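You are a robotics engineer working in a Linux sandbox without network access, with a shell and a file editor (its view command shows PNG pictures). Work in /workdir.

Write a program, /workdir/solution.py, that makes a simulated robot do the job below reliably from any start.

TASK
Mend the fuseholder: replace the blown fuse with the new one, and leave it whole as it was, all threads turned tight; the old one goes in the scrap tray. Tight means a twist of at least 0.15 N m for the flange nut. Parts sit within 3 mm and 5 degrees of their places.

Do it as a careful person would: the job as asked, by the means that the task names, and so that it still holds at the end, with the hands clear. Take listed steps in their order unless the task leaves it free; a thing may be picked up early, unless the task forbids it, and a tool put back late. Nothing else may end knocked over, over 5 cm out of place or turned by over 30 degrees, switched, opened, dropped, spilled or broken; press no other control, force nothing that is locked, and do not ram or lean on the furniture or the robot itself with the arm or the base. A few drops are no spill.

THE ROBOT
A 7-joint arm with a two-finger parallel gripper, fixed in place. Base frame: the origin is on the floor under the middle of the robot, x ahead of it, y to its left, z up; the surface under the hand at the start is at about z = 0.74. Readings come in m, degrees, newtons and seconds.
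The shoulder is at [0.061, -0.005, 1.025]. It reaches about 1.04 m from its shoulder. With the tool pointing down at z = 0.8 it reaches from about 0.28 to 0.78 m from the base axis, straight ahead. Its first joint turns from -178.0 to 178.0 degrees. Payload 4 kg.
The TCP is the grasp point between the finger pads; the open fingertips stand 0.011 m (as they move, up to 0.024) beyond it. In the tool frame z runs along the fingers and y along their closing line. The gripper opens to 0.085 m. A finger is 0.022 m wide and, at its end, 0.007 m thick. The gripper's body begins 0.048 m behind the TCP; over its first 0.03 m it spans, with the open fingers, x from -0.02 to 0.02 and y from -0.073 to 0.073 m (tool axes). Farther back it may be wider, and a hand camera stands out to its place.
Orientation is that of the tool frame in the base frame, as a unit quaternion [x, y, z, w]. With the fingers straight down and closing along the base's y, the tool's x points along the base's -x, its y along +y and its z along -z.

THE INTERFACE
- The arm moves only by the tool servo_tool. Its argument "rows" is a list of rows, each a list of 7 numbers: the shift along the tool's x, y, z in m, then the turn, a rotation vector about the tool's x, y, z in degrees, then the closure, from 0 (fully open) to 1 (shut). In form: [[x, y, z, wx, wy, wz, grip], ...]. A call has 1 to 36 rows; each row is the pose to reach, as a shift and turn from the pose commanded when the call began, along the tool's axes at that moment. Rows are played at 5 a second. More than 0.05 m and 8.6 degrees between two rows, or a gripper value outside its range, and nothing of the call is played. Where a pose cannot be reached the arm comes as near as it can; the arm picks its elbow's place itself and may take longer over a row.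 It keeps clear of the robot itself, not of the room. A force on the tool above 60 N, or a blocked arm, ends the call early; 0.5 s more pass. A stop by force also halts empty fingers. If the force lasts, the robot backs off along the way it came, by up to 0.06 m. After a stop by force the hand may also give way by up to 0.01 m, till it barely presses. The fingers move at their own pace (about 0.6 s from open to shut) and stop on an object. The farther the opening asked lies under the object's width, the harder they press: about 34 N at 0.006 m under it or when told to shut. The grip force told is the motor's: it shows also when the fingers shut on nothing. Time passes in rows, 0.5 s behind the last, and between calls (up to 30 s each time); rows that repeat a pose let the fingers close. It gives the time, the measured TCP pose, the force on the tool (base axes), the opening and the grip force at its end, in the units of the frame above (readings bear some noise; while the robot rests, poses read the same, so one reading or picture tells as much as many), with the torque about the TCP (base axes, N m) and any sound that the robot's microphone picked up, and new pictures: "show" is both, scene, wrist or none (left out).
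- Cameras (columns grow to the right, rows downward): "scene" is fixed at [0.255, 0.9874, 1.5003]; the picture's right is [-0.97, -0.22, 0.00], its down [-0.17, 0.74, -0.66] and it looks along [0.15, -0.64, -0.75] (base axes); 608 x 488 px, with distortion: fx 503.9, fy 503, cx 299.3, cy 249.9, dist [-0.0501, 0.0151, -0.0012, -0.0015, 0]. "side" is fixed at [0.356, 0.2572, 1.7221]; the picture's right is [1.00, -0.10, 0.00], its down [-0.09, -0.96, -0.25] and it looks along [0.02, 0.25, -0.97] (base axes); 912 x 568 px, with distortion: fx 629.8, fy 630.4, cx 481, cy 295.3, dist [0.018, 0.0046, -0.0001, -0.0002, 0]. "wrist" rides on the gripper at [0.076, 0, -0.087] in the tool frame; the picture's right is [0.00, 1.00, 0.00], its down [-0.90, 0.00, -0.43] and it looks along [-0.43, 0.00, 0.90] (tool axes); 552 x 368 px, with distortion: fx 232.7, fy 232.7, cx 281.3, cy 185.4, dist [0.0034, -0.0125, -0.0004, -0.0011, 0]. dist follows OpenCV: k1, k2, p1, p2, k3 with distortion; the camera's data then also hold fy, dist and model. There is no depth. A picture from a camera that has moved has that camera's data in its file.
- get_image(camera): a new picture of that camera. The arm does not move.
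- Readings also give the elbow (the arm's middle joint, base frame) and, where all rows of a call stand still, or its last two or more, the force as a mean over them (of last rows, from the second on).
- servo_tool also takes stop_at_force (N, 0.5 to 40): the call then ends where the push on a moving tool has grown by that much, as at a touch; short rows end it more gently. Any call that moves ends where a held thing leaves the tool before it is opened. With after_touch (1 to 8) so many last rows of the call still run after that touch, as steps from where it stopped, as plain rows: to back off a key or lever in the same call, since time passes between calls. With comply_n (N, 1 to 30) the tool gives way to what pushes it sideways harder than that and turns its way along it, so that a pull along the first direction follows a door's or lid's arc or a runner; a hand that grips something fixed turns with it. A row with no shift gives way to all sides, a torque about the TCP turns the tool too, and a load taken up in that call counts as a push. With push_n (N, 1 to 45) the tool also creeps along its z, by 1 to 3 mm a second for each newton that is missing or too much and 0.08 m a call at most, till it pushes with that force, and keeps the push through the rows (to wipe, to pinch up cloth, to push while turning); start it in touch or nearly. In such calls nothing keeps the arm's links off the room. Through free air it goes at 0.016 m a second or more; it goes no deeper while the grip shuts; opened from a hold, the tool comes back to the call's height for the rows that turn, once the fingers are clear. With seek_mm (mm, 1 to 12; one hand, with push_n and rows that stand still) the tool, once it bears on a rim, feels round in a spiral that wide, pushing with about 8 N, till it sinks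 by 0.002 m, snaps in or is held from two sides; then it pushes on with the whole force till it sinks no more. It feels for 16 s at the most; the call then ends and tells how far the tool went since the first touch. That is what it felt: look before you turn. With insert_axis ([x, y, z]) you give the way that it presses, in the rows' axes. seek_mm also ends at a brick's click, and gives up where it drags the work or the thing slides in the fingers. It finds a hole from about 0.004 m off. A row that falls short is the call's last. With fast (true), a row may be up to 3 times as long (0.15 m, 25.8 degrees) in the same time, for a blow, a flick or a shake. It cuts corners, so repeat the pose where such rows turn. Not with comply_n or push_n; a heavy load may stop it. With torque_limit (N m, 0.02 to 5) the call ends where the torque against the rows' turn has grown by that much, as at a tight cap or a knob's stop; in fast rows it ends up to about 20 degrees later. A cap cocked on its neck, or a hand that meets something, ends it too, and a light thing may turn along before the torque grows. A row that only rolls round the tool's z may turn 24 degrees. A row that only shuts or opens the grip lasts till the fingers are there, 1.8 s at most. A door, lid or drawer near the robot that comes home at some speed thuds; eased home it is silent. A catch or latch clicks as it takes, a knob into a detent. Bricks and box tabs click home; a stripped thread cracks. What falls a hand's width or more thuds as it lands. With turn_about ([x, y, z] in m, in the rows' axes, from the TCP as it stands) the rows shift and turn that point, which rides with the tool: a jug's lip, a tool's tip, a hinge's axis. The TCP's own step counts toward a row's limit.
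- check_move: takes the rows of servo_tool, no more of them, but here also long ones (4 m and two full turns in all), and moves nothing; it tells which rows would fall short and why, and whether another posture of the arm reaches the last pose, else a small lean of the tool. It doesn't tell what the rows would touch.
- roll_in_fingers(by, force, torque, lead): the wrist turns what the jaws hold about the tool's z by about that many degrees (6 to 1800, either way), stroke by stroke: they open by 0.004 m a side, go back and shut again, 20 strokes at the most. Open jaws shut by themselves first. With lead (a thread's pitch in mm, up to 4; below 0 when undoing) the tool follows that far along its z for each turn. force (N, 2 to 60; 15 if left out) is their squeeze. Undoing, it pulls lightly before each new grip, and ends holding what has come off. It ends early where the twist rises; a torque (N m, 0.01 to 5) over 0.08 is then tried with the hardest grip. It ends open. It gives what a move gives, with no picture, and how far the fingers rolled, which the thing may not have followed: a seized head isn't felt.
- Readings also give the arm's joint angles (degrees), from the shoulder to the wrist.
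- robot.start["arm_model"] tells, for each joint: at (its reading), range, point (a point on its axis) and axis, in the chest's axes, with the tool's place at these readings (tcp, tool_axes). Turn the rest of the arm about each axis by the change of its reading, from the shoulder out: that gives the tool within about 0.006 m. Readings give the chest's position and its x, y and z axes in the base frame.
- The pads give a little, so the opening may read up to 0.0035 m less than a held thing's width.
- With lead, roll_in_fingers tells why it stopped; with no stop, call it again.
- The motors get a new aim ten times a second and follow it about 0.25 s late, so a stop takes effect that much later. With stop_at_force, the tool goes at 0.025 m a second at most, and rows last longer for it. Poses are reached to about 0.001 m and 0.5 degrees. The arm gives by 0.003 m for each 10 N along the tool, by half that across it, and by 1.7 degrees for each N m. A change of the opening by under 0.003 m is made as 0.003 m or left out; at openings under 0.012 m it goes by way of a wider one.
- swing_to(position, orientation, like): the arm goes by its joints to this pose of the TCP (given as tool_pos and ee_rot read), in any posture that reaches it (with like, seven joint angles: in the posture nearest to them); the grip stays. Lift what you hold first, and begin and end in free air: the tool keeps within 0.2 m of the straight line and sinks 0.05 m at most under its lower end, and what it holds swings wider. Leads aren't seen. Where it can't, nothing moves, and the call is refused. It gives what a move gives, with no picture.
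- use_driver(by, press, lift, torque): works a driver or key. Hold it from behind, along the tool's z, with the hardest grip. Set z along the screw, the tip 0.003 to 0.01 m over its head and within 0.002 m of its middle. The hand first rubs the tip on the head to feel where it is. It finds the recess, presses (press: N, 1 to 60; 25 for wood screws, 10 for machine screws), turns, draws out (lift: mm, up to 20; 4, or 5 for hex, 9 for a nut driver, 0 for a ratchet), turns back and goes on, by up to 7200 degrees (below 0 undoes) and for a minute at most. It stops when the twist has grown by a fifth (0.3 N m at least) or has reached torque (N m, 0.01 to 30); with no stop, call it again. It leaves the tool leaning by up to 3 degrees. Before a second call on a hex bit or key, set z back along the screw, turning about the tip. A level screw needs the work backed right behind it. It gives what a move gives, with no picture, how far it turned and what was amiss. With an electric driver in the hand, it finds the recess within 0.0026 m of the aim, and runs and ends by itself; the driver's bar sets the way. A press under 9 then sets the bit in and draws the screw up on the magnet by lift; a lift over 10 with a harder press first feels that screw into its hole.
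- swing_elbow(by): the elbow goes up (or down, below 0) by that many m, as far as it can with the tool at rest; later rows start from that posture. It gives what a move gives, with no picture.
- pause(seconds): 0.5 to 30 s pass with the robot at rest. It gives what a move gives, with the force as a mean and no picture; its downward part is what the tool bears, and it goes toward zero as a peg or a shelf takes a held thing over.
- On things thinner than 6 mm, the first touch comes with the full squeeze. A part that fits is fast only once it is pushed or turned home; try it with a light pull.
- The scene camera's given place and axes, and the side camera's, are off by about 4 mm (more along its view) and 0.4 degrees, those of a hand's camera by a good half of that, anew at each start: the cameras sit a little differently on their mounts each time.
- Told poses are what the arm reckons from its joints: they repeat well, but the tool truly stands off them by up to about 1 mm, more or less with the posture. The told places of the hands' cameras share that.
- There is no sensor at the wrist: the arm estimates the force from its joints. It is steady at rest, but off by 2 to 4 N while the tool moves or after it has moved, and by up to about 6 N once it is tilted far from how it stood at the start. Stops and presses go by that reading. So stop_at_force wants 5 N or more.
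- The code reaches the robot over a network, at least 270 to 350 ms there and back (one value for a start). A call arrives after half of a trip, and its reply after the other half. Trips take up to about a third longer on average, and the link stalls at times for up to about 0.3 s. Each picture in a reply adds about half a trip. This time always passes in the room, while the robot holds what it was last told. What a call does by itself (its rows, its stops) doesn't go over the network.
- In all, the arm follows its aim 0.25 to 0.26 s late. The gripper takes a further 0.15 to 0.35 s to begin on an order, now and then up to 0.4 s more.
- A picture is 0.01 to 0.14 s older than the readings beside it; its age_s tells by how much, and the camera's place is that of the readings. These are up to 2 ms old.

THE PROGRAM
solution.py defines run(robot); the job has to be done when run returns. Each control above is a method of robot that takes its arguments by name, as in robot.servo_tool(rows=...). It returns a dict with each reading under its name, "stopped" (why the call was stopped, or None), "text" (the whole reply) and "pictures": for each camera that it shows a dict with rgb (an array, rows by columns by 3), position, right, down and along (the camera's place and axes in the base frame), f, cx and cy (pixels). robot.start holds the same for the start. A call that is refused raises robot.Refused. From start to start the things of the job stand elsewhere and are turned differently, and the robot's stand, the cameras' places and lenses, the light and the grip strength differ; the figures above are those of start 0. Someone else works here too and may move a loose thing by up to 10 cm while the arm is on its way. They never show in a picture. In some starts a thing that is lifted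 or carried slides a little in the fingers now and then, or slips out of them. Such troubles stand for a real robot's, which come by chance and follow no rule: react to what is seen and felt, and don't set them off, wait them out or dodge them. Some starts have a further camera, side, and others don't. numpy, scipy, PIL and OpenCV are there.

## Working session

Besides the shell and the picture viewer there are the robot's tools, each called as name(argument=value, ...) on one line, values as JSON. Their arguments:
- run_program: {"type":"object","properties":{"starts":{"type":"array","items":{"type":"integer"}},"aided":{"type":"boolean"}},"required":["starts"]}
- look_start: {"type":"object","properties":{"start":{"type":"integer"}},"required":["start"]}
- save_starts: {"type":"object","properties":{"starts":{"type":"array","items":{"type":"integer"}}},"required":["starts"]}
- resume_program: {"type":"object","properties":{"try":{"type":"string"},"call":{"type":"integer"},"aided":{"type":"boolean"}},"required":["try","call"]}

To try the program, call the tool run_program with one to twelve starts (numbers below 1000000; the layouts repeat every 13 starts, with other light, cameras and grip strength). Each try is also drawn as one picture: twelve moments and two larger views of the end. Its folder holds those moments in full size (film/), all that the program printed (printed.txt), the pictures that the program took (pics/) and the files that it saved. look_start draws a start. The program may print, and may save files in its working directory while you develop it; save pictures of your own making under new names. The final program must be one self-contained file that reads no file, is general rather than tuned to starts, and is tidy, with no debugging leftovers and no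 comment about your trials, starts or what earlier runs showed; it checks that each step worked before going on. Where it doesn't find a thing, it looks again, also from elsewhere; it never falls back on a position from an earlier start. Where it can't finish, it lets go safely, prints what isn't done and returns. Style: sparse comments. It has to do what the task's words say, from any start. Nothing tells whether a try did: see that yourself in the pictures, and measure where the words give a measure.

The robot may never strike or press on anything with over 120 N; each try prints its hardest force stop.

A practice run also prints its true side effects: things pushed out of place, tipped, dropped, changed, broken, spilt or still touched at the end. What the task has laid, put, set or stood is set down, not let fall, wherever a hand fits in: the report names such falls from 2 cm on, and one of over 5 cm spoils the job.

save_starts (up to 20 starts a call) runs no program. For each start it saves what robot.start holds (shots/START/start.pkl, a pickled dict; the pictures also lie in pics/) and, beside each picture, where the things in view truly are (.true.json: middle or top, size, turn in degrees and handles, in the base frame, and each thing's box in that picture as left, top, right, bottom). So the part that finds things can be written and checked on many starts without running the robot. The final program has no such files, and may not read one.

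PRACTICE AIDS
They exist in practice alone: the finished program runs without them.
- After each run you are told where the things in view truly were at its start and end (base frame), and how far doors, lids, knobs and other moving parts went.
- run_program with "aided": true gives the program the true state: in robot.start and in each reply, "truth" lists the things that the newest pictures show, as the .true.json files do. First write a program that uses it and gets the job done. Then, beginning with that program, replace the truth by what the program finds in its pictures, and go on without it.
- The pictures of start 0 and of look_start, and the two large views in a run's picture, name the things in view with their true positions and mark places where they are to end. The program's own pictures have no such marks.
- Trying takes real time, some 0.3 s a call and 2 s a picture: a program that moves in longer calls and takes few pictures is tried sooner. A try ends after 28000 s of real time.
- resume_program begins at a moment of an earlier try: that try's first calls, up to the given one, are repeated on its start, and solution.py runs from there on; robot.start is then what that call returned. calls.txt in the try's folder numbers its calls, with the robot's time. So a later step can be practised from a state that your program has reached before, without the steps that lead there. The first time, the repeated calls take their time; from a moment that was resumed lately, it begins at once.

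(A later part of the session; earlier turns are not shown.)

run_program(starts=[1,3,6,4], aided=true)

```text
start 1: the program ran to its end; ended at 416 s after 105 calls; force stops 0; side effects: none; picture: runs/020_start1/film.png
truly, at the start (base frame, m): new fuse middle [0.329, 0.654, 0.747], turned -35.0 degrees; flange nut middle [0.519, 0.449, 0.784], turned -45.0 degrees; flange nut middle [0.563, 0.406, 0.784], turned -45.0 degrees; amber cover middle [0.541, 0.428, 0.783], turned -45.0 degrees; blown fuse middle [0.541, 0.428, 0.781], turned -45.0 degrees; scrap tray top [0.67, 0.22, 0.744], turned -29.0 degrees
truly, at the end (base frame, m): new fuse middle [0.329, 0.654, 0.747], turned -35.0 degrees; flange nut middle [0.456, 0.463, 0.76], turned 165.0 degrees; flange nut middle [0.575, 0.471, 0.761], turned 158.0 degrees; amber cover middle [0.461, 0.347, 0.758], turned -45.0 degrees; blown fuse middle [0.541, 0.428, 0.781], turned -45.0 degrees; scrap tray top [0.67, 0.22, 0.744], turned -29.0 degrees; nut driver middle [0.767, 0.336, 0.807], turned -45.0 degrees; scrap tray middle [0.67, 0.22, 0.751], turned -29.0 degrees; leaflet middle [0.681, 0.666, 0.873], turned -53.0 degrees
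 384.5 !  take_nut_off Trouble the nut is not between the fingers
Trouble: the nut is not between the fingers
 396.2 !  take_nut_off Trouble a turn ended early (stopped in row 5: the held thing left the tool; the commanded pose is now the measured one)
Trouble: a turn ended early (stopped in row 5: the held thing left the tool; the commanded pose is now the measured one)
 412.7 !  take_nut_off Trouble a turn ended early (stopped in row 14: the held thing left the tool; the commanded pose is now the measured one)
Trouble: a turn ended early (stopped in row 14: the held thing left the tool; the commanded pose is now the measured one)
Not done: take_nut_off
 416.0 END holder [542.  428.3 754.8 -45.    0.    0. ] mount [ 1.8 -1.4  0.6  0.2 -0.   0.1] cpu 6

start 3: the program ran to its end; ended at 930 s after 321 calls; force stops 0; side effects: none; picture: runs/020_start3/film.png
truly, at the start (base frame, m): new fuse middle [0.295, 0.297, 0.747], turned 86.0 degrees; flange nut middle [0.519, 0.379, 0.784], turned -45.0 degrees; flange nut middle [0.563, 0.335, 0.784], turned -45.0 degrees; amber cover middle [0.541, 0.357, 0.783], turned -45.0 degrees; blown fuse middle [0.541, 0.357, 0.781], turned -45.0 degrees; scrap tray top [0.685, 0.186, 0.744], turned -43.0 degrees; scrap tray middle [0.685, 0.186, 0.751], turned -43.0 degrees; nut driver middle [0.767, 0.265, 0.807], turned -45.0 degrees
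truly, at the end (base frame, m): new fuse middle [0.541, 0.357, 0.781], turned 135.0 degrees; flange nut middle [0.519, 0.379, 0.784], turned 178.0 degrees; flange nut middle [0.563, 0.335, 0.784], turned 57.0 degrees; amber cover middle [0.541, 0.357, 0.783], turned -45.0 degrees; blown fuse middle [0.675, 0.186, 0.751], turned -29.0 degrees; scrap tray top [0.686, 0.186, 0.744], turned -43.0 degrees; nut driver middle [0.767, 0.265, 0.807], turned -45.0 degrees; leaflet middle [0.815, 0.518, 0.873], turned -52.0 degrees; scrap tray middle [0.686, 0.186, 0.751], turned -43.0 degrees
 901.6 !  put_cover_on Trouble the cover did not snap home
Trouble: the cover did not snap home
 927.4 !  locate Trouble a move ended early (out of reach)
Trouble: a move ended early (out of reach)
 930.3 !  recover Trouble a move ended early (out of reach)
Traceback (most recent call last):
  File "solution.py", line 792, in run
    step(*args)
    ~~~~^^^^^^^
  File "solution.py", line 888, in g
    f(self, *a); _S['done'].append((name, a))
    ~^^^^^^^^^^
  File "solution.py", line 854, in g
    r = f(self, *a, **kw)
  File "solution.py", line 757, in put_cover_on
    self.fetch(COVER)
    ~~~~~~~~~~^^^^^^^
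  File "solution.py", line 593, in fetch
    self.grasp(part, self.locate(part, part.grip + HOVER, ahead), part.grip, ahead)
                     ~~~~~~~~~~~^^^^^^^^^^^^^^^^^^^^^^^^^^^^^^^^
  File "solution.py", line 854, in g
    r = f(self, *a, **kw)
  File "solution.py", line 569, in locate
    self.travel(self.hand.upright(guess.at(-ahead, 0, height), guess.yaw))
    ~~~~~~~~~~~^^^^^^^^^^^^^^^^^^^^^^^^^^^^^^^^^^^^^^^^^^^^^^^^^^^^^^^^^^^
  File "solution.py", line 525, in travel
    hand.move(*way, goal)
    ~~~~~~~~~^^^^^^^^^^^^
  File "solution.py", line 371, in move
    raise Trouble(f'a move ended early ({self.reply["stopped"] or "out of reach"})')
<run_path>.Trouble: a move ended early (out of reach)

During handling of the above exception, another exception occurred:

Traceback (most recent call last):
  File "solution.py", line 908, in run
    _run(_S['robot'])
    ~~~~^^^^^^^^^^^^^
  File "solution.py", line 796, in run
    job.recover(trouble)
    ~~~~~~~~~~~^^^^^^^^^
  File "solution.py", line 854, in g
    r = f(self, *a, **kw)
  File "solution.py", line 782, in recover
    hand.rise(30)
    ~~~~~~~~~^^^^
  File "solution.py", line 374, in rise
    self.move(self.aim.raised(by), pace=pace)
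    ~~~~~~~~~^^^^^^^^^^^^^^^^^^^^^^^^^^^^^^^^
  File "solution.py", line 371, in move
    raise Trouble(f'a move ended early ({self.reply["stopped"] or "out of reach"})')
<run_path>.Trouble: a move ended early (out of reach)

 930.3 END holder [542.4 356.4 755.  -45.    0.    0. ] mount [-1.   0.4 -2.8  0.1  0.2 -0.2] cpu 9

start 6: the program ran to its end; ended at 876 s after 303 calls; force stops 0; side effects: none; picture: runs/020_start6/film.png
truly, at the start (base frame, m): new fuse middle [0.375, -0.208, 0.747], turned -63.0 degrees; flange nut middle [0.585, -0.1, 0.784], turned -90.0 degrees; flange nut middle [0.585, -0.161, 0.784], turned -90.0 degrees; amber cover middle [0.585, -0.13, 0.783], turned -90.0 degrees; blown fuse middle [0.585, -0.13, 0.781], turned -90.0 degrees; scrap tray top [0.453, -0.367, 0.744], turned -105.0 degrees; scrap tray middle [0.453, -0.367, 0.751], turned -105.0 degrees; nut driver middle [0.68, -0.355, 0.807], turned -90.0 degrees; leaflet middle [0.755, -0.067, 0.873], turned -88.0 degrees
truly, at the end (base frame, m): new fuse middle [0.584, -0.13, 0.781], turned -90.0 degrees; flange nut middle [0.585, -0.1, 0.784], turned 135.0 degrees; flange nut middle [0.585, -0.16, 0.784], turned 133.0 degrees; amber cover middle [0.585, -0.13, 0.783], turned -90.0 degrees; blown fuse middle [0.455, -0.359, 0.751], turned -105.0 degrees; scrap tray top [0.454, -0.367, 0.744], turned -105.0 degrees; leaflet middle [0.755, -0.067, 0.873], turned -88.0 degrees; nut driver middle [0.68, -0.355, 0.807], turned -90.0 degrees; scrap tray middle [0.454, -0.367, 0.751], turned -105.0 degrees
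 875.8 END holder [ 584.4 -130.8  754.7  -90.2    0.     0. ] mount [-0.5  0.7  0.8  0.2 -0.2 -0.1] cpu 7

start 4: the program ran to its end; ended at 954 s after 305 calls; force stops 0; side effects: none; picture: runs/020_start4/film.png
truly, at the start (base frame, m): new fuse middle [0.29, 0.69, 0.747], turned -165.0 degrees; flange nut middle [0.519, 0.52, 0.784], turned -45.0 degrees; flange nut middle [0.563, 0.477, 0.784], turned -45.0 degrees; amber cover middle [0.541, 0.498, 0.783], turned -45.0 degrees; blown fuse middle [0.541, 0.498, 0.781], turned -45.0 degrees; scrap tray top [0.592, 0.3, 0.744], turned -11.0 degrees
truly, at the end (base frame, m): new fuse middle [0.541, 0.498, 0.781], turned 135.0 degrees; flange nut middle [0.519, 0.52, 0.784], turned 179.0 degrees; flange nut middle [0.563, 0.477, 0.784], turned 178.0 degrees; amber cover middle [0.541, 0.498, 0.783], turned -45.0 degrees; blown fuse middle [0.584, 0.302, 0.751], turned -11.0 degrees; scrap tray top [0.592, 0.3, 0.744], turned -11.0 degrees; nut driver middle [0.767, 0.406, 0.807], turned -45.0 degrees; scrap tray middle [0.592, 0.3, 0.751], turned -11.0 degrees; leaflet middle [0.8, 0.651, 0.873], turned -38.0 degrees
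 953.7 END holder [541.4 498.6 755.  -45.2   0.    0. ] mount [-0.9 -1.  -3.7 -0.2 -0.1 -0.1] cpu 8
```

```bash
cd /workdir && cat > dev/lg.sh <<'E'
#!/bin/bash
# lg.sh run from-pattern lines [nth]
awk -v p="$2" -v n="${4:-1}" '$0~p{c++} c>=n' /workdir/runs/$1/log.txt | head -${3:-40} | sed -e 's/the force on the tool changed.*/F/; s/stop_at_force/f/; s/| scrap t[^|]*//; s/  */ /g; s/\[ /[/g' | cut -c1-${W:-190}
E
chmod +x dev/lg.sh; dev/lg.sh 020_start1 "> take_nut_off 1" 32; echo; dev/lg.sh 020_start3 "> put_cover_on" 48 | tail -30
```

```text
 231.7 > take_nut_off 1
 233.0 #66 1 [] at [-90.6 -36.2 74.7 -0.1 0. -0.3] err [-0.8 0.3 -0.1] F [-0.5 0.3 0.6] Mz -0.03 op 16.0 gf 0.2 
 235.5 #67 8 [] at [35.3 -2.2 71.4 -29.9 0. -0.2] err [0.2 0.2 -0.4] F [0.7 0.5 -0.2] Mz 0.14 op 16.0 gf 0.0 
 236.6 #68 1 ['show'] at [35.2 -2.5 70.9 -29.9 -0.1 -0.2] err [-0.1 0.1 -0.9] F [0.7 0.4 0.3] Mz 0.05 op 16.0 gf 0.0 
 236.6 LOOK 9 new fus [-310.2 8.9 -14.8] y10 t0 | flange [-85.3 -36.3 0.2] y30 t0 | flange [30.6 -0.9 23.2] y0 t0 | amber c [0.2 -114.7 -14.8] y0 t0 | blown f [-0.5 -0.9 19.2] y0 t0 
 238.6 #69 5 ['f'] at [35.4 -2. 53.7 -29.9 -0. -0.3] err [0.4 0.3 -0.1] F [0.2 -1.3 -1. ] Mz 0.05 op 16.0 gf 0.1 
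 249.4 #70 30 [] at [35. -1.7 54.4 -30.2 0.2 -0.1] err [0.3 0.8 0.2] F [-0.5 -0.3 -0.5] Mz 0.05 op 16.0 gf 0.0 
 259.8 #71 30 [] at [35.3 -2.6 54.8 -30. 0.4 -0.2] err [-0.1 -0. 0.2] F [-1.2 -0.4 -1.2] Mz 0.02 op 16.0 gf 0.1 
 270.2 #72 30 [] at [34.8 -2.4 54.7 -30.2 0.3 -0.2] err [-0.3 0.5 -0.2] F [-1.1 0.2 -0.4] Mz 0.06 op 16.0 gf 0.1 
 281.0 #73 30 [] at [35. -2.3 55.9 -29.9 0.3 -0.2] err [-0.1 0.4 0.6] F [-0.2 -1.2 0.9] Mz 0.0 op 16.0 gf 0.1 
 291.6 #74 30 [] at [34.9 -2.2 55.8 -30.2 0.4 -0.2] err [-0.1 0.5 0.1] F [-1.2 -0.7 0.1] Mz -0.01 op 16.0 gf 0.1 
 302.5 #75 30 [] at [35. -2.4 55.8 -30.2 0.4 -0.2] err [-0.2 0.3 -0.3] F [0.7 -1.1 1.6] Mz -0.07 op 16.0 gf 0.1 
 313.3 #76 30 [] at [35.6 -1.9 57.1 -30. 0.5 -0.3] err [0.6 0.2 0.6] F [-0.3 -0.9 0.4] Mz 0.02 op 16.0 gf 0.1 
 323.6 #77 30 [] at [35.8 -2.1 57.5 -30. 0.4 -0.2] err [0.6 -0. 0.6] F [-0.1 -0.4 -0.5] Mz -0.01 op 16.0 gf 0.1 
 334.4 #78 30 [] at [35.1 -1.9 58.1 -30. 0.1 -0.1] err [0.2 0.6 0.9] F [0.7 -1.6 -0.2] Mz 0.03 op 16.0 gf 0.1 
 344.7 #79 30 [] at [34.6 -2.1 57.9 -30.2 0.3 -0.1] err [-0.2 0.8 0.3] F [-0.1 -0.9 0.7] Mz 0.12 op 16.0 gf 0.1 
 355.3 #80 30 [] at [35.2 -2.2 59.1 -30.2 0.3 -0.2] err [0.1 0.3 1.1] F [-0.8 -2. 0.5] Mz -0.13 op 16.0 gf 0.1 
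 356.8 #81 1 [] at [34.7 -2.9 58.3 -30. 0.1 -0.4] err [-0.7 0.2 0.3] F [-2.7 -2.4 0.9] Mz 0.01 op 10.0 gf 32.8 
 356.8 > comes_up
 357.9 #82 1 [] at [34.7 -2.9 58.3 -30. -0. -0.4] err [-0.7 0.2 -4.7] F [-1.6 -0.5 -8.9] Mz 0.03 op 10.0 gf 32.8 
 358.9 #83 1 [] at [34.8 -2.8 58.4 -30. -0. -0.4] err [-0.6 0.2 0.4] F [-4.8 -2.5 0.4] Mz 0.02 op 10.0 gf 33.6 
 358.9 < comes_up False
 369.2 #84 30 [] at [34.9 -1.7 58.7 -30. 0.3 -0.1] err [0.2 0.9 0.3] F [-1.3 -1.3 0.3] Mz 0.04 op 16.0 gf 0.0 
 370.6 #85 1 [] at [34.5 -2.7 58.6 -29.9 0.3 -0.4] err [-0.7 0.5 0.2] F [-3.2 -2.2 0.5] Mz 0.15 op 10.0 gf 32.6 
 370.6 > comes_up
 371.7 #86 1 [] at [34.5 -2.7 58.6 -29.9 0.3 -0.4] err [-0.7 0.5 -4.8] F [-1.8 0. -9.5] Mz 0.15 op 10.0 gf 33.2 
 372.8 #87 1 [] at [34.6 -2.6 58.6 -29.9 0.4 -0.3] err [-0.6 0.5 0.2] F [-5.4 -2.2 0.1] Mz 0.15 op 10.0 gf 32.1 
 372.8 < comes_up False
 383.1 #88 30 [] at [35. -2.7 59.1 -30.2 0.5 -0.3] err [-0.4 0.1 0.7] F [-0.1 -1. -0.6] Mz -0.04 op 16.0 gf 0.1 
 384.5 #89 1 [] at [35. -2.7 59.1 -30. 0.4 -0.2] err [-0.4 0.1 0.7] F [-0.2 -1. -0.5] Mz -0.03 op 0.0 gf 26.1 
 384.5 ! take_nut_off Trouble the nut is not between the fingers
 384.5 > recover the nut is not between the fingers

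 872.4 < check_hold None
 872.4 > insert 32 4.5
 874.9 #290 7 [] at [-0.9 -0.3 75.2 -0.2 0. 0.1] err [-0.8 0.3 0.5] F [-1.9 0.5 2.3] Mz 0.05 op 43.1 gf 32.9 
 874.9 > check_hold
 876.0 #291 1 ['show'] at [-0.8 -0.3 75.8 -0.2 -0. 0.3] err [-0.7 0.3 1.1] F [-0.9 0.4 1. ] Mz 0.11 op 43.1 gf 33.4 
 876.0 LOOK 27 new fus [-1.4 -0.6 19. ] y0 t0 | flange [-32.5 -0.6 23. ] y43 t0 | flange [29.7 -0.5 23. ] y-78 t0 | amber c [-1.4 -0.6 44. ] y0 t0 | blown f [214.3 -26.7 -11. ] y16 t0 
 876.0 fit 1 from [-0.5 -0.1 44.1 -0.2 -0.2 0.3] to [0.3 0.4 43.5 -0.3 -0.1 -0. ] share 0.59
 876.0 < check_hold None
 877.3 #292 1 [] at [-0.7 -0.1 72.6 0.3 0.2 -0.3] err [-0.5 0.3 -0.1] F [-2. 0.2 0.5] Mz 0.06 op 43.1 gf 32.9 
 881.7 #293 20 ['f'] at [-0.2 0. 43.1 0.3 0.1 -0.3] err [-0.1 0.1 8.4] F [-0.6 -0.8 4.2] Mz 0.07 op 43.1 gf 32.7 stopped in row 18: F
 883.3 #294 5 ['f'] at [-0.2 0. 43.1 0.1 0.2 -0.1] err [-0.1 0.1 8.4] F [-1.2 -0.2 4.4] Mz 0.05 op 43.1 gf 33.8 stopped in row 4: F
 883.3 < insert None
 884.8 #295 1 [] at [-0.2 0. 43. 0.1 0.2 -0.1] err [0. 0. -0.1] F [-0.7 -0.2 3.7] Mz 0.04 op 60.4 gf 0.0 
 886.7 #296 5 [] at [-0.4 -0.4 87.8 0.1 0.1 -0. ] err [-0.4 -0.2 -0.3] F [1.5 0.1 -1.5] Mz 0.01 op 60.4 gf 0.1 
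 888.6 #297 1 [] at [-0.3 -0.3 87.9 0.1 0.2 -0.1] err [-0.3 -0.2 -0.2] F [1.5 0.1 -1.5] Mz 0.01 op 0.0 gf 26.8 
 889.7 #298 1 [] at [-0.3 -0.2 76.5 -0. -0. 0.3] err [-0.4 0.1 0.3] F [0.1 -0.2 2.8] Mz 0.06 op 0.0 gf 26.7 
 893.2 #299 14 ['f'] at [-0.2 -0.4 70.8 -0. -0. 0.3] err [-0.5 -0.1 20.6] F [-1.2 0.8 2.6] Mz 0.09 op 0.0 gf 22.7 stopped in row 13: F
 894.4 #300 1 [] at [1.4 0.8 75.2 -0. 0.1 -0.1] err [1.5 -0.4 -1. ] F [-0.9 0.4 -0.2] Mz 0.1 op 0.0 gf 26.6 
 895.4 #301 1 ['show'] at [1.1 0.5 75.1 -0. 0.2 -0.2] err [1.1 -0.4 -1.1] F [-0.9 0.3 0.3] Mz 0.1 op 0.0 gf 26.5 
 895.4 LOOK 28 new fus [-1.4 -0.6 19. ] y0 t0 | flange [-32.5 -0.6 23. ] y43 t0 | flange [29.7 -0.5 23. ] y-78 t0 | amber c [-1.4 -0.6 10. ] y0 t0 | blown f [214.3 -26.7 -11. ] y16 t0 
 895.4 > probe 0 46.0
 896.7 #302 1 [] at [-0.9 -0.3 78.6 -0. -0. 0.3] err [-0.9 0.4 0.4] F [0. 0.2 1.1] Mz 0.01 op 0.0 gf 26.3 
 898.8 #303 10 ['f'] at [-0.3 -0.2 70.9 -0. -0. 0.3] err [-0.4 0.1 10.7] F [0.6 0.6 4.5] Mz 0.04 op 0.0 gf 23.2 stopped in row 6: F
 900.4 #304 6 ['f'] at [-0.4 -0.3 70.9 -0. -0. 0.3] err [-0.5 0.1 10.7] F [0.1 0.4 4.2] Mz 0.04 op 0.0 gf 22.9 stopped in row 4: F
 901.6 #305 2 [] at [-0.1 -0.4 82.2 -0. -0.1 0.3] err [0.1 -0.3 -0.7] F [-1.2 -0.9 -0.3] Mz 0.12 op 0.0 gf 26.5 
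 901.6 < probe 0.8017
 901.6 ! put_cover_on Trouble the cover did not snap home
 901.6 > recover the cover did not snap home
 903.0 #306 1 [] at [-0.6 -0.3 82.1 -0. 0.1 -0. ] err [-0.2 0.1 -0.8] F [0.1 -0.3 -0.4] Mz 0.12 op 6.1 gf 0.0 
 904.7 #307 4 [] at [-0.2 -0.1 113.1 -0. 0. 0. ] err [0.2 0. 0.2] F [-0.7 1.4 -1.1] Mz 0.02 op 6.1 gf 0.1 
```

```bash
cd /workdir && for r in 020_start3 020_start6 020_start4 020_start1; do echo == $r; grep -E "< probe|heard" runs/$r/log.txt | sed -e 's/the force on the tool changed.*pos//; s/  */ /g' | cut -c1-170; done; dev/lg.sh 020_start3 "> probe" 6;  dev/lg.sh 020_start3 "> tighten" 45 | tail -16;  dev/lg.sh 020_start3 "> recover" 22
```

```text
== 020_start3
 32.9 < probe 0.801
 46.8 #24 4 [] at [ 0.4 0.3 57.2 -0. 0. 0.4] err [ 0.5 -0.1 0.2] F [-1. -0.2 0.8] Mz -0.02 op 43.1 gf 32.5 heard: pop
 659.1 < probe 0.7892
 858.6 < probe 0.7893
 893.2 #299 14 ['stop_at_force'] at [-0.2 -0.4 70.8 -0. -0. 0.3] err [-0.5 -0.1 20.6] F [-1.2 0.8 2.6] Mz 0.09 op 0.0 gf 22.7 stopped in row 13: the force on the tool cha
 901.6 < probe 0.8017
== 020_start6
 38.1 < probe 0.8007
 51.5 #25 4 [] at [-0.2 -0.1 57.4 -0.2 0.4 -0.1] err [-0.1 0.2 0.4] F [-0.6 -1.2 1.6] Mz -0.31 op 43.5 gf 31.3 heard: pop
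 640.9 < probe 0.7887
 831.8 < probe 0.7885
 866.1 #296 14 ['stop_at_force'] at [-0.6 -0.7 70.3 -0.3 0.3 0.5] err [-0.7 0.6 20.1] F [-0.6 0.3 1.9] Mz 0.03 op 0.0 gf 22.1 stopped in row 14: the force on the tool cha
 874.3 < probe 0.8009
== 020_start4
 36.5 < probe 0.801
 50.8 #24 4 [] at [ 0.5 0.3 57.3 0. -0. -0.1] err [ 0.5 -0.2 0.3] F [ 0. 0.1 -1.8] Mz -0.01 op 43.2 gf 33.2 heard: pop
 698.2 < probe 0.7886
 908.0 < probe 0.7886
 943.3 #298 14 ['stop_at_force'] at [-0.7 0.2 69.7 -0.4 -0.2 0.3] err [-0.3 0.6 19.5] F [-5.9 -5.6 25.7] Mz -0.22 op 0.0 gf 22.7 heard: snap
 952.1 < probe 0.8009
== 020_start1
 32.9 < probe 0.8008
 47.1 #24 4 [] at [ 0.9 0.4 57.1 -0. -0. 0.5] err [ 0.9 -0.3 0.1] F [-1.3 -0.7 0.6] Mz -0.01 op 43.2 gf 32.5 heard: pop
 25.6 > probe 0 46.0
 27.3 #14 4 [] at [-0.4 -0.6 77.3 0.1 0.1 -0. ] err [-0.7 -0.1 -0.9] F [-2.1 0.1 3.3] Mz 0.13 op 0.0 gf 24.3 
 30.0 #15 10 ['f'] at [-0.6 -0.5 67.9 -0. 0.1 -0.1] err [-0.8 0.1 7.7] F [-1.2 1.5 2.5] Mz 0.17 op 0.0 gf 23.2 stopped in row 10: F
 31.6 #16 4 ['f'] at [-0.4 -0.5 67.9 -0. 0.1 -0.1] err [-0.6 -0.1 7.7] F [-0.9 0.7 2.3] Mz 0.15 op 0.0 gf 23.3 stopped in row 4: F
 32.9 #17 2 [] at [-0.6 -1. 79.7 -0. 0.1 -0.1] err [-0.5 -0.1 -0.2] F [-1. 0.7 -0.6] Mz 0.09 op 0.0 gf 23.6 
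 32.9 < probe 0.801
 635.3 #190 1 [] at [-36.2 -2.9 53.4 30.4 0.2 0.1] err [-0.9 0.4 -0.4] F [-0.7 0.4 1.4] Mz 0.13 op 16.0 gf 0.1 
 636.8 #191 1 [] at [-36.2 -3. 53.5 30.4 0.2 -0. ] err [-0.9 0.3 -0.3] F [-0.5 0.3 1.1] Mz 0.14 op 10.1 gf 32.6 
 637.9 #192 1 [] at [-36.8 -1.5 53.9 15.4 0.2 -0.2] err [-0.8 0.6 0.1] F [-0.7 0.6 1.2] Mz 0.05 op 10.1 gf 32.5 
 638.9 #193 1 [] at [-37.2 -0.1 53.7 0.3 0.1 -0.1] err [-0.9 0.8 -0.1] F [0.4 0. 1.3] Mz 0.1 op 10.1 gf 33.1 
 639.9 #194 1 [] at [-36.7 1.2 53.8 -14.8 0.4 -0.2] err [-0.7 0.5 -0. ] F [-0.4 2.1 -0.7] Mz 0.04 op 10.1 gf 33.4 
 641.0 #195 1 [] at [-36.5 2.6 53.9 -29.5 0.1 -0.1] err [-0.8 0.9 0.1] F [0. 3.4 1.5] Mz 0.13 op 10.1 gf 32.8 
 643.3 #196 4 [] at [-36.1 -2.3 54.1 30.5 -0. -0.1] err [-0.4 0.7 0.3] F [-2.1 0.7 0.1] Mz 0.03 op 16.0 gf 0.0 
 644.4 #197 1 [] at [-36.4 -2.7 53.5 30.3 0.1 -0.1] err [-0.9 0.6 -0.3] F [-2. 0.7 0.1] Mz 0.03 op 16.0 gf 0.1 
 645.8 #198 1 [] at [-36.2 -2.9 53.6 30.3 -0. -0.2] err [-0.9 0.4 -0.2] F [-2.1 0. -0.1] Mz 0.06 op 10.1 gf 32.2 
 646.9 #199 1 [] at [-36.9 -1.8 53.6 15.7 0.3 -0.1] err [-1.1 0.4 -0.2] F [-0.6 0.1 1.5] Mz 0.19 op 10.4 gf 33.0 
 647.9 #200 1 [] at [-37.2 -0.2 53.7 0.9 0.1 -0. ] err [-1. 0.7 -0.1] F [-1.2 1.7 0.8] Mz 0.14 op 10.8 gf 32.7 
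 649.8 #201 1 [] at [-36.5 -0.4 53.9 0.1 0.1 -0.1] err [-0.6 0. 0.1] F [-1.5 0.6 0.4] Mz 0.07 op 15.6 gf 0.1 
 651.2 #202 3 [] at [-36.6 -0.6 78.5 0.1 0.1 -0.1] err [-0.8 0. -0.3] F [0.9 0.4 -0.5] Mz 0.03 op 16.0 gf 0.1 
 652.7 #203 1 [] at [-36.6 -0.4 78.5 0.1 0.1 -0.1] err [-0.7 0.1 -0.3] F [1.1 0.5 -0.6] Mz 0.07 op 0.0 gf 26.1 
 652.7 > probe -31.0 34.0
 653.7 #204 1 [] at [-31.5 -0.6 65.5 0.1 0.1 -0.1] err [-0.7 -0. -0.7] F [-0.9 1. 2. ] Mz 0.08 op 0.0 gf 26.6 
 901.6 > recover the cover did not snap home
 903.0 #306 1 [] at [-0.6 -0.3 82.1 -0. 0.1 -0. ] err [-0.2 0.1 -0.8] F [0.1 -0.3 -0.4] Mz 0.12 op 6.1 gf 0.0 
 904.7 #307 4 [] at [-0.2 -0.1 113.1 -0. 0. 0. ] err [0.2 0. 0.2] F [-0.7 1.4 -1.1] Mz 0.02 op 6.1 gf 0.1 
 904.7 < recover None
 904.7 > put_cover_on
 906.7 #308 1 [] at [-0.4 -0.1 112.6 -0. 0.1 -0. ] err [0.1 0.1 -0.3] F [-0.6 1.5 -1.1] Mz 0.01 op 63.6 gf 0.1 
 906.7 > locate cover 77.0 0.0
 907.8 #309 1 [] at [-0.4 0.3 87.4 -0. 0.1 -0. ] err [-0.1 0.5 0.4] F [0.7 -0.9 0.7] Mz 0.04 op 63.6 gf 0.0 
 908.8 #310 1 ['show'] at [-0.2 0.3 86.2 -0. 0.1 -0. ] err [0. 0.4 -0.8] F [-0.2 0.2 1.4] Mz 0.05 op 63.6 gf 0.0 
 908.8 LOOK 29 new fus [-1.4 -0.6 19. ] y0 t0 | flange [-32.5 -0.6 23. ] y43 t0 | flange [29.7 -0.5 23. ] y-78 t0 | amber c [-1.4 -0.6 10. ] y0 t0 | blown f [214.3 -26.7 -11. ] y16 t0 
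 908.8 fit 1 from [-21.8 13.9 10. 93. 0. 0. ] to [-22.2 15.6 10. 90. -0. -0. ] share 0.24
 908.8 fit 1 from [-2.1 -19.1 10. 180. 0. 0. ] to [-2.6 -19.5 10. 182.5 -0. 0. ] share 0.30
 908.8 fit 1 from [65.4 12.5 10. 93. 0. 0. ] to [67.4 15.6 10. 89.9 -0. 0. ] share 0.63
 908.8 fit 1 from [-45.6 -20.2 10. 180. 0. 0. ] to [-48.3 -21.3 10. 180. 0. 0. ] share 0.40
 908.8 > seek cover
 911.0 #311 3 [] at [0.1 -0.2 150.5 -0. 0. 0. ] err [-0.1 -0.2 0.5] F [0.2 0.7 -1.8] Mz 0.14 op 63.6 gf 0.0 
 912.1 #312 1 ['show'] at [-0.1 0. 150.5 -0. 0.1 -0. ] err [-0.1 0.1 0.5] F [0.3 0.7 -2.1] Mz 0.13 op 63.6 gf 0.0 
 912.1 LOOK 30 new fus [-1.4 -0.6 19. ] y0 t0 | flange [-32.5 -0.6 23. ] y43 t0 | flange [29.7 -0.5 23. ] y-78 t0 | amber c [-1.4 -0.6 10. ] y0 t0 | blown f [214.3 -26.7 -11. ] y16 t0 
 912.1 > sight cover
 912.1 < sight None
 916.0 #313 14 [] at [-0.2 0.4 149.2 -90. -0.3 0. ] err [0.1 0.4 -0.8] F [1.4 0.2 0.1] Mz -0.04 op 63.6 gf 0.0 
 917.1 #314 1 ['show'] at [0.1 0.4 150.4 -89.8 -0.3 0. ] err [0.3 0.2 0.4] F [0.3 -0.1 0.3] Mz -0.03 op 63.6 gf 0.2 
```

View /workdir/runs/020_start1/film.png

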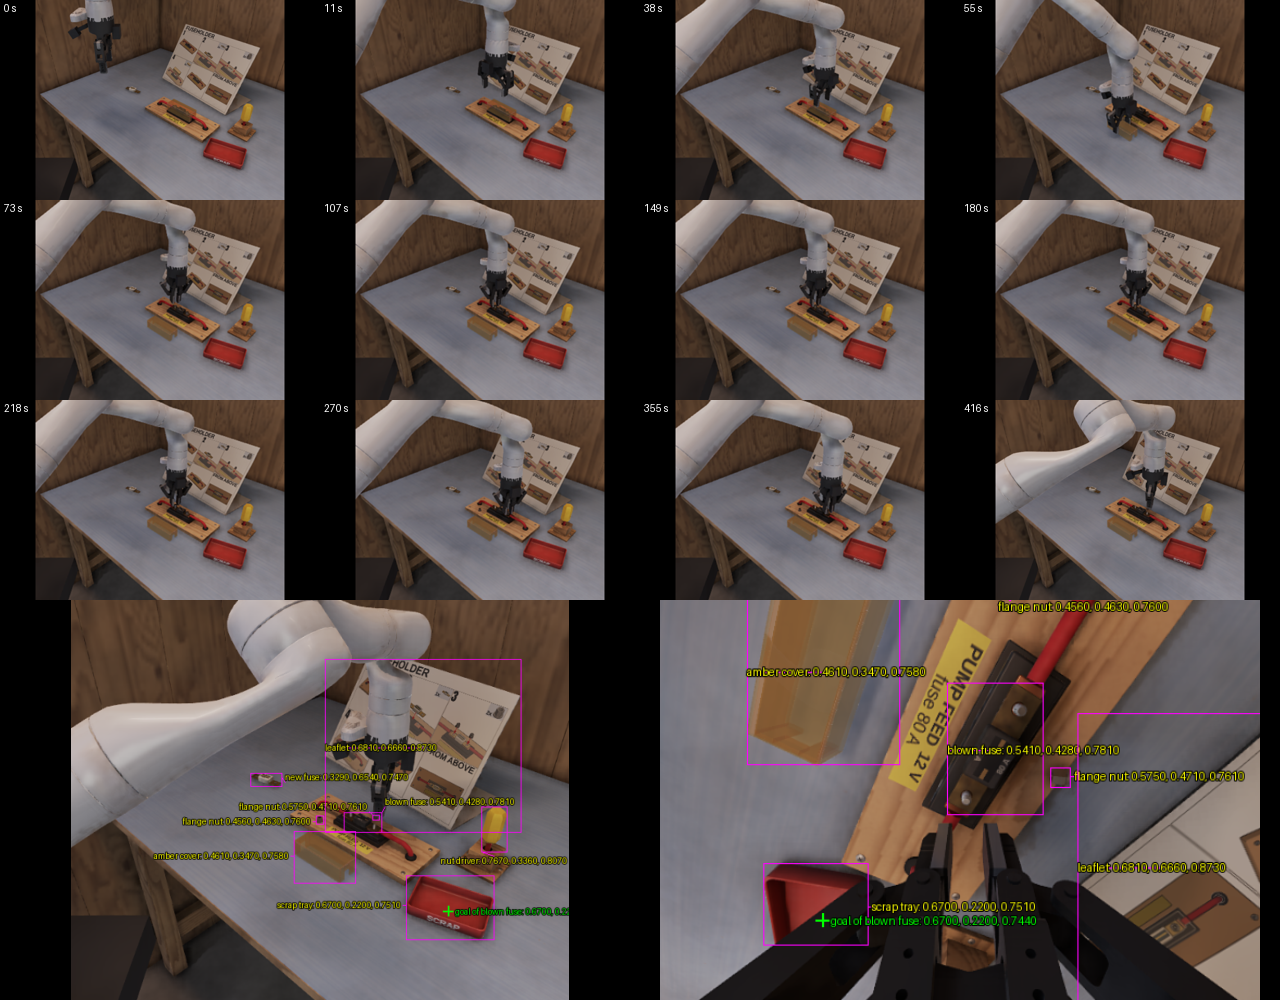

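```bash
cd /workdir && grep -c "snap" runs/020_start{3,6,4}/log.txt; grep -h "snap" runs/020_start{3,6}/log.txt | rev | cut -c1-80 | rev; grep -h "out of reach" runs/020_start3/log.txt | cut -c1-420 | head -3; dev/lg.sh 020_start3 "LOOK 30" 16 | tail -9; for r in 3 6 4; do echo; grep -A4 -E "> check_hold" runs/020_start$r/log.txt | grep " fit" | sed 's/  */ /g'; done
```

```text
runs/020_start3/log.txt:3
runs/020_start6/log.txt:1
runs/020_start4/log.txt:1
 927.4    #319 20 [] at [  38.5  116.7  111.2 -114.3    3.7   11.9] err [-113.1  -57.6   27. ] F [ 0.1  0.  -0.2] Mz 0.08 op 63.6 gf 0.0  out of reach, approached as far as the arm can: row 11 (row 11: joint 4 at its end (1 is at the shoulder); short by 0.016 m and 7.0 degrees)
 927.4 !  locate Trouble a move ended early (out of reach)
 927.4 > recover a move ended early (out of reach)
 917.1 < sight None
 921.2 #315 15 [] at [-0.1 -0.5 149.4 -180.2 0.2 -0.2] err [-0.5 -0.3 -0.6] F [-1.1 0.8 1.1] Mz 0.07 op 63.6 gf 0.1 
 922.3 #316 1 ['show'] at [-0. -0.5 149.8 -180.2 0.2 -0.3] err [-0.4 -0.3 -0.2] F [-1.1 0.8 1.2] Mz 0.06 op 63.6 gf 0.1 
 922.3 LOOK 32 new fus [-1.4 -0.6 19. ] y0 t0 | flange [-32.5 -0.6 23. ] y43 t0 | flange [29.7 -0.5 23. ] y-78 t0 | amber c [-1.4 -0.6 10. ] y0 t0 | blown f [214.3 -26.7 -11. ] y16 t0 
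 922.3 > sight cover
 922.3 < sight None
 922.3 > sight cover
 922.3 < sight [90.6 277.1 -15. 153. 0. 0. ]
 922.3 < seek [90.6 277.1 -15. 153. 0. 0. ]

 447.8 fit 1 from [-132. -216.7 0.4 -48.4 -0. 0.1] to [-131.5 -216.3 0.8 -48.5 0.5 -0. ] share 0.93
 452.6 fit 1 from [ 1.2 -0.2 40.2 -0.2 -0.2 -0.1] to [ 2. 0.4 40. -0.3 0.1 -0.1] share 0.64
 475.6 fit 1 from [-84.6 -35.3 15.1 -0.2 -0. -0.2] to [-82.7 -35.1 13.6 -0.2 -0. -0.2] share 0.62
 479.4 fit 1 from [-31.8 0.2 43.5 30. -0. 0.1] to [-31.9 -0. 45.8 30. -0. 0.1] share 0.28
 672.5 fit 1 from [ 84.6 -34.5 15. 0.1 -0. 0.3] to [ 86. -34.2 12.8 0.1 -0. 0.2] share 0.50
 676.1 fit 1 from [31.3 -0.3 43.3 30.1 0. -0. ] to [31.4 -0.1 42.9 30.1 0. -0.1] share 0.40
 872.4 fit 1 from [ 1.5 -113.6 -0.2 -0.2 -0. -0.3] to [ 1.2 -113. 0.3 -0.4 -0.3 -0.6] share 0.95
 876.0 fit 1 from [-0.5 -0.1 44.1 -0.2 -0.2 0.3] to [ 0.3 0.4 43.5 -0.3 -0.1 -0. ] share 0.59

 437.3 fit 1 from [ 78.3 -209.8 0.3 26.7 0. -0.2] to [ 78.4 -210.2 0.6 26.6 0.5 -0.2] share 0.96
 441.6 fit 1 from [ 0.7 0.7 42. -0.1 -0. 0.2] to [ 1.6 0.2 41.5 -0.2 -0.1 0.2] share 0.76
 463.6 fit 1 from [-84.4 -36. 15. -0.2 0. 0.1] to [-83.2 -36.2 14.1 -0.2 0. 0.1] share 0.78
 467.3 fit 1 from [-30.7 -0.4 43.7 29.7 0.1 0.1] to [-30.4 -0.3 43.6 29.7 0.1 0.1] share 0.53
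 654.1 fit 1 from [ 82.9 -36.4 15.4 -0.2 0. 0. ] to [ 82.9 -36.6 15.6 -0.2 -0. 0. ] share 0.68
 658.1 fit 1 from [31. -0.4 43.8 30.4 0.2 -0. ] to [31.3 -0.2 43.1 30.4 0.2 0. ] share 0.33
 845.5 fit 1 from [ -1.6 -115.1 0.1 -0.3 -0. -0. ] to [ -1.2 -115.4 -0.2 -0.1 -0.5 0.1] share 0.94
 848.9 fit 1 from [-0. 0.4 43.4 0.2 0.1 -0.1] to [ 1.5 0.2 42.2 0.2 -1.2 0. ] share 0.68

 473.1 fit 1 from [-312.9 -41.6 0.1 60.3 0. 0.7] to [-313.2 -41.7 0.6 60.4 0.1 0.7] share 0.95
 478.5 fit 1 from [-0.2 -0.1 40.3 -0. 0. -0. ] to [-0.2 0.3 40.3 -0. 0.4 -0.1] share 0.66
 501.4 fit 1 from [-84.7 -34.9 15.1 -0.1 0. 0.2] to [-85. -34.6 15.8 -0.1 0. 0.1] share 0.45
 505.1 fit 1 from [-31.1 0.6 43.8 30.1 -0.2 0.1] to [-30.1 1.1 45. 30.1 -0.2 0.1] share 0.17
 711.6 fit 1 from [ 85.6 -35.1 15. 0.1 -0. 0. ] to [ 86.8 -34.8 13.2 0.1 -0. -0. ] share 0.53
 715.2 fit 1 from [31.3 0.2 42.7 29.8 -0.1 -0. ] to [31.2 0.2 42.3 29.8 -0.1 -0. ] share 0.27
 922.4 fit 1 from [ -0.6 -114.3 -0.3 -0.1 -0. 0.1] to [ -1.3 -113.8 -0.7 -0.2 0.7 -0.2] share 0.82
 925.8 fit 1 from [-0.3 0.4 43.8 -0.2 -0. 0.1] to [ 1.1 1. 43.2 -0.1 -0. -0.2] share 0.71bash: rev: command not found
bash: rev: command not found
```

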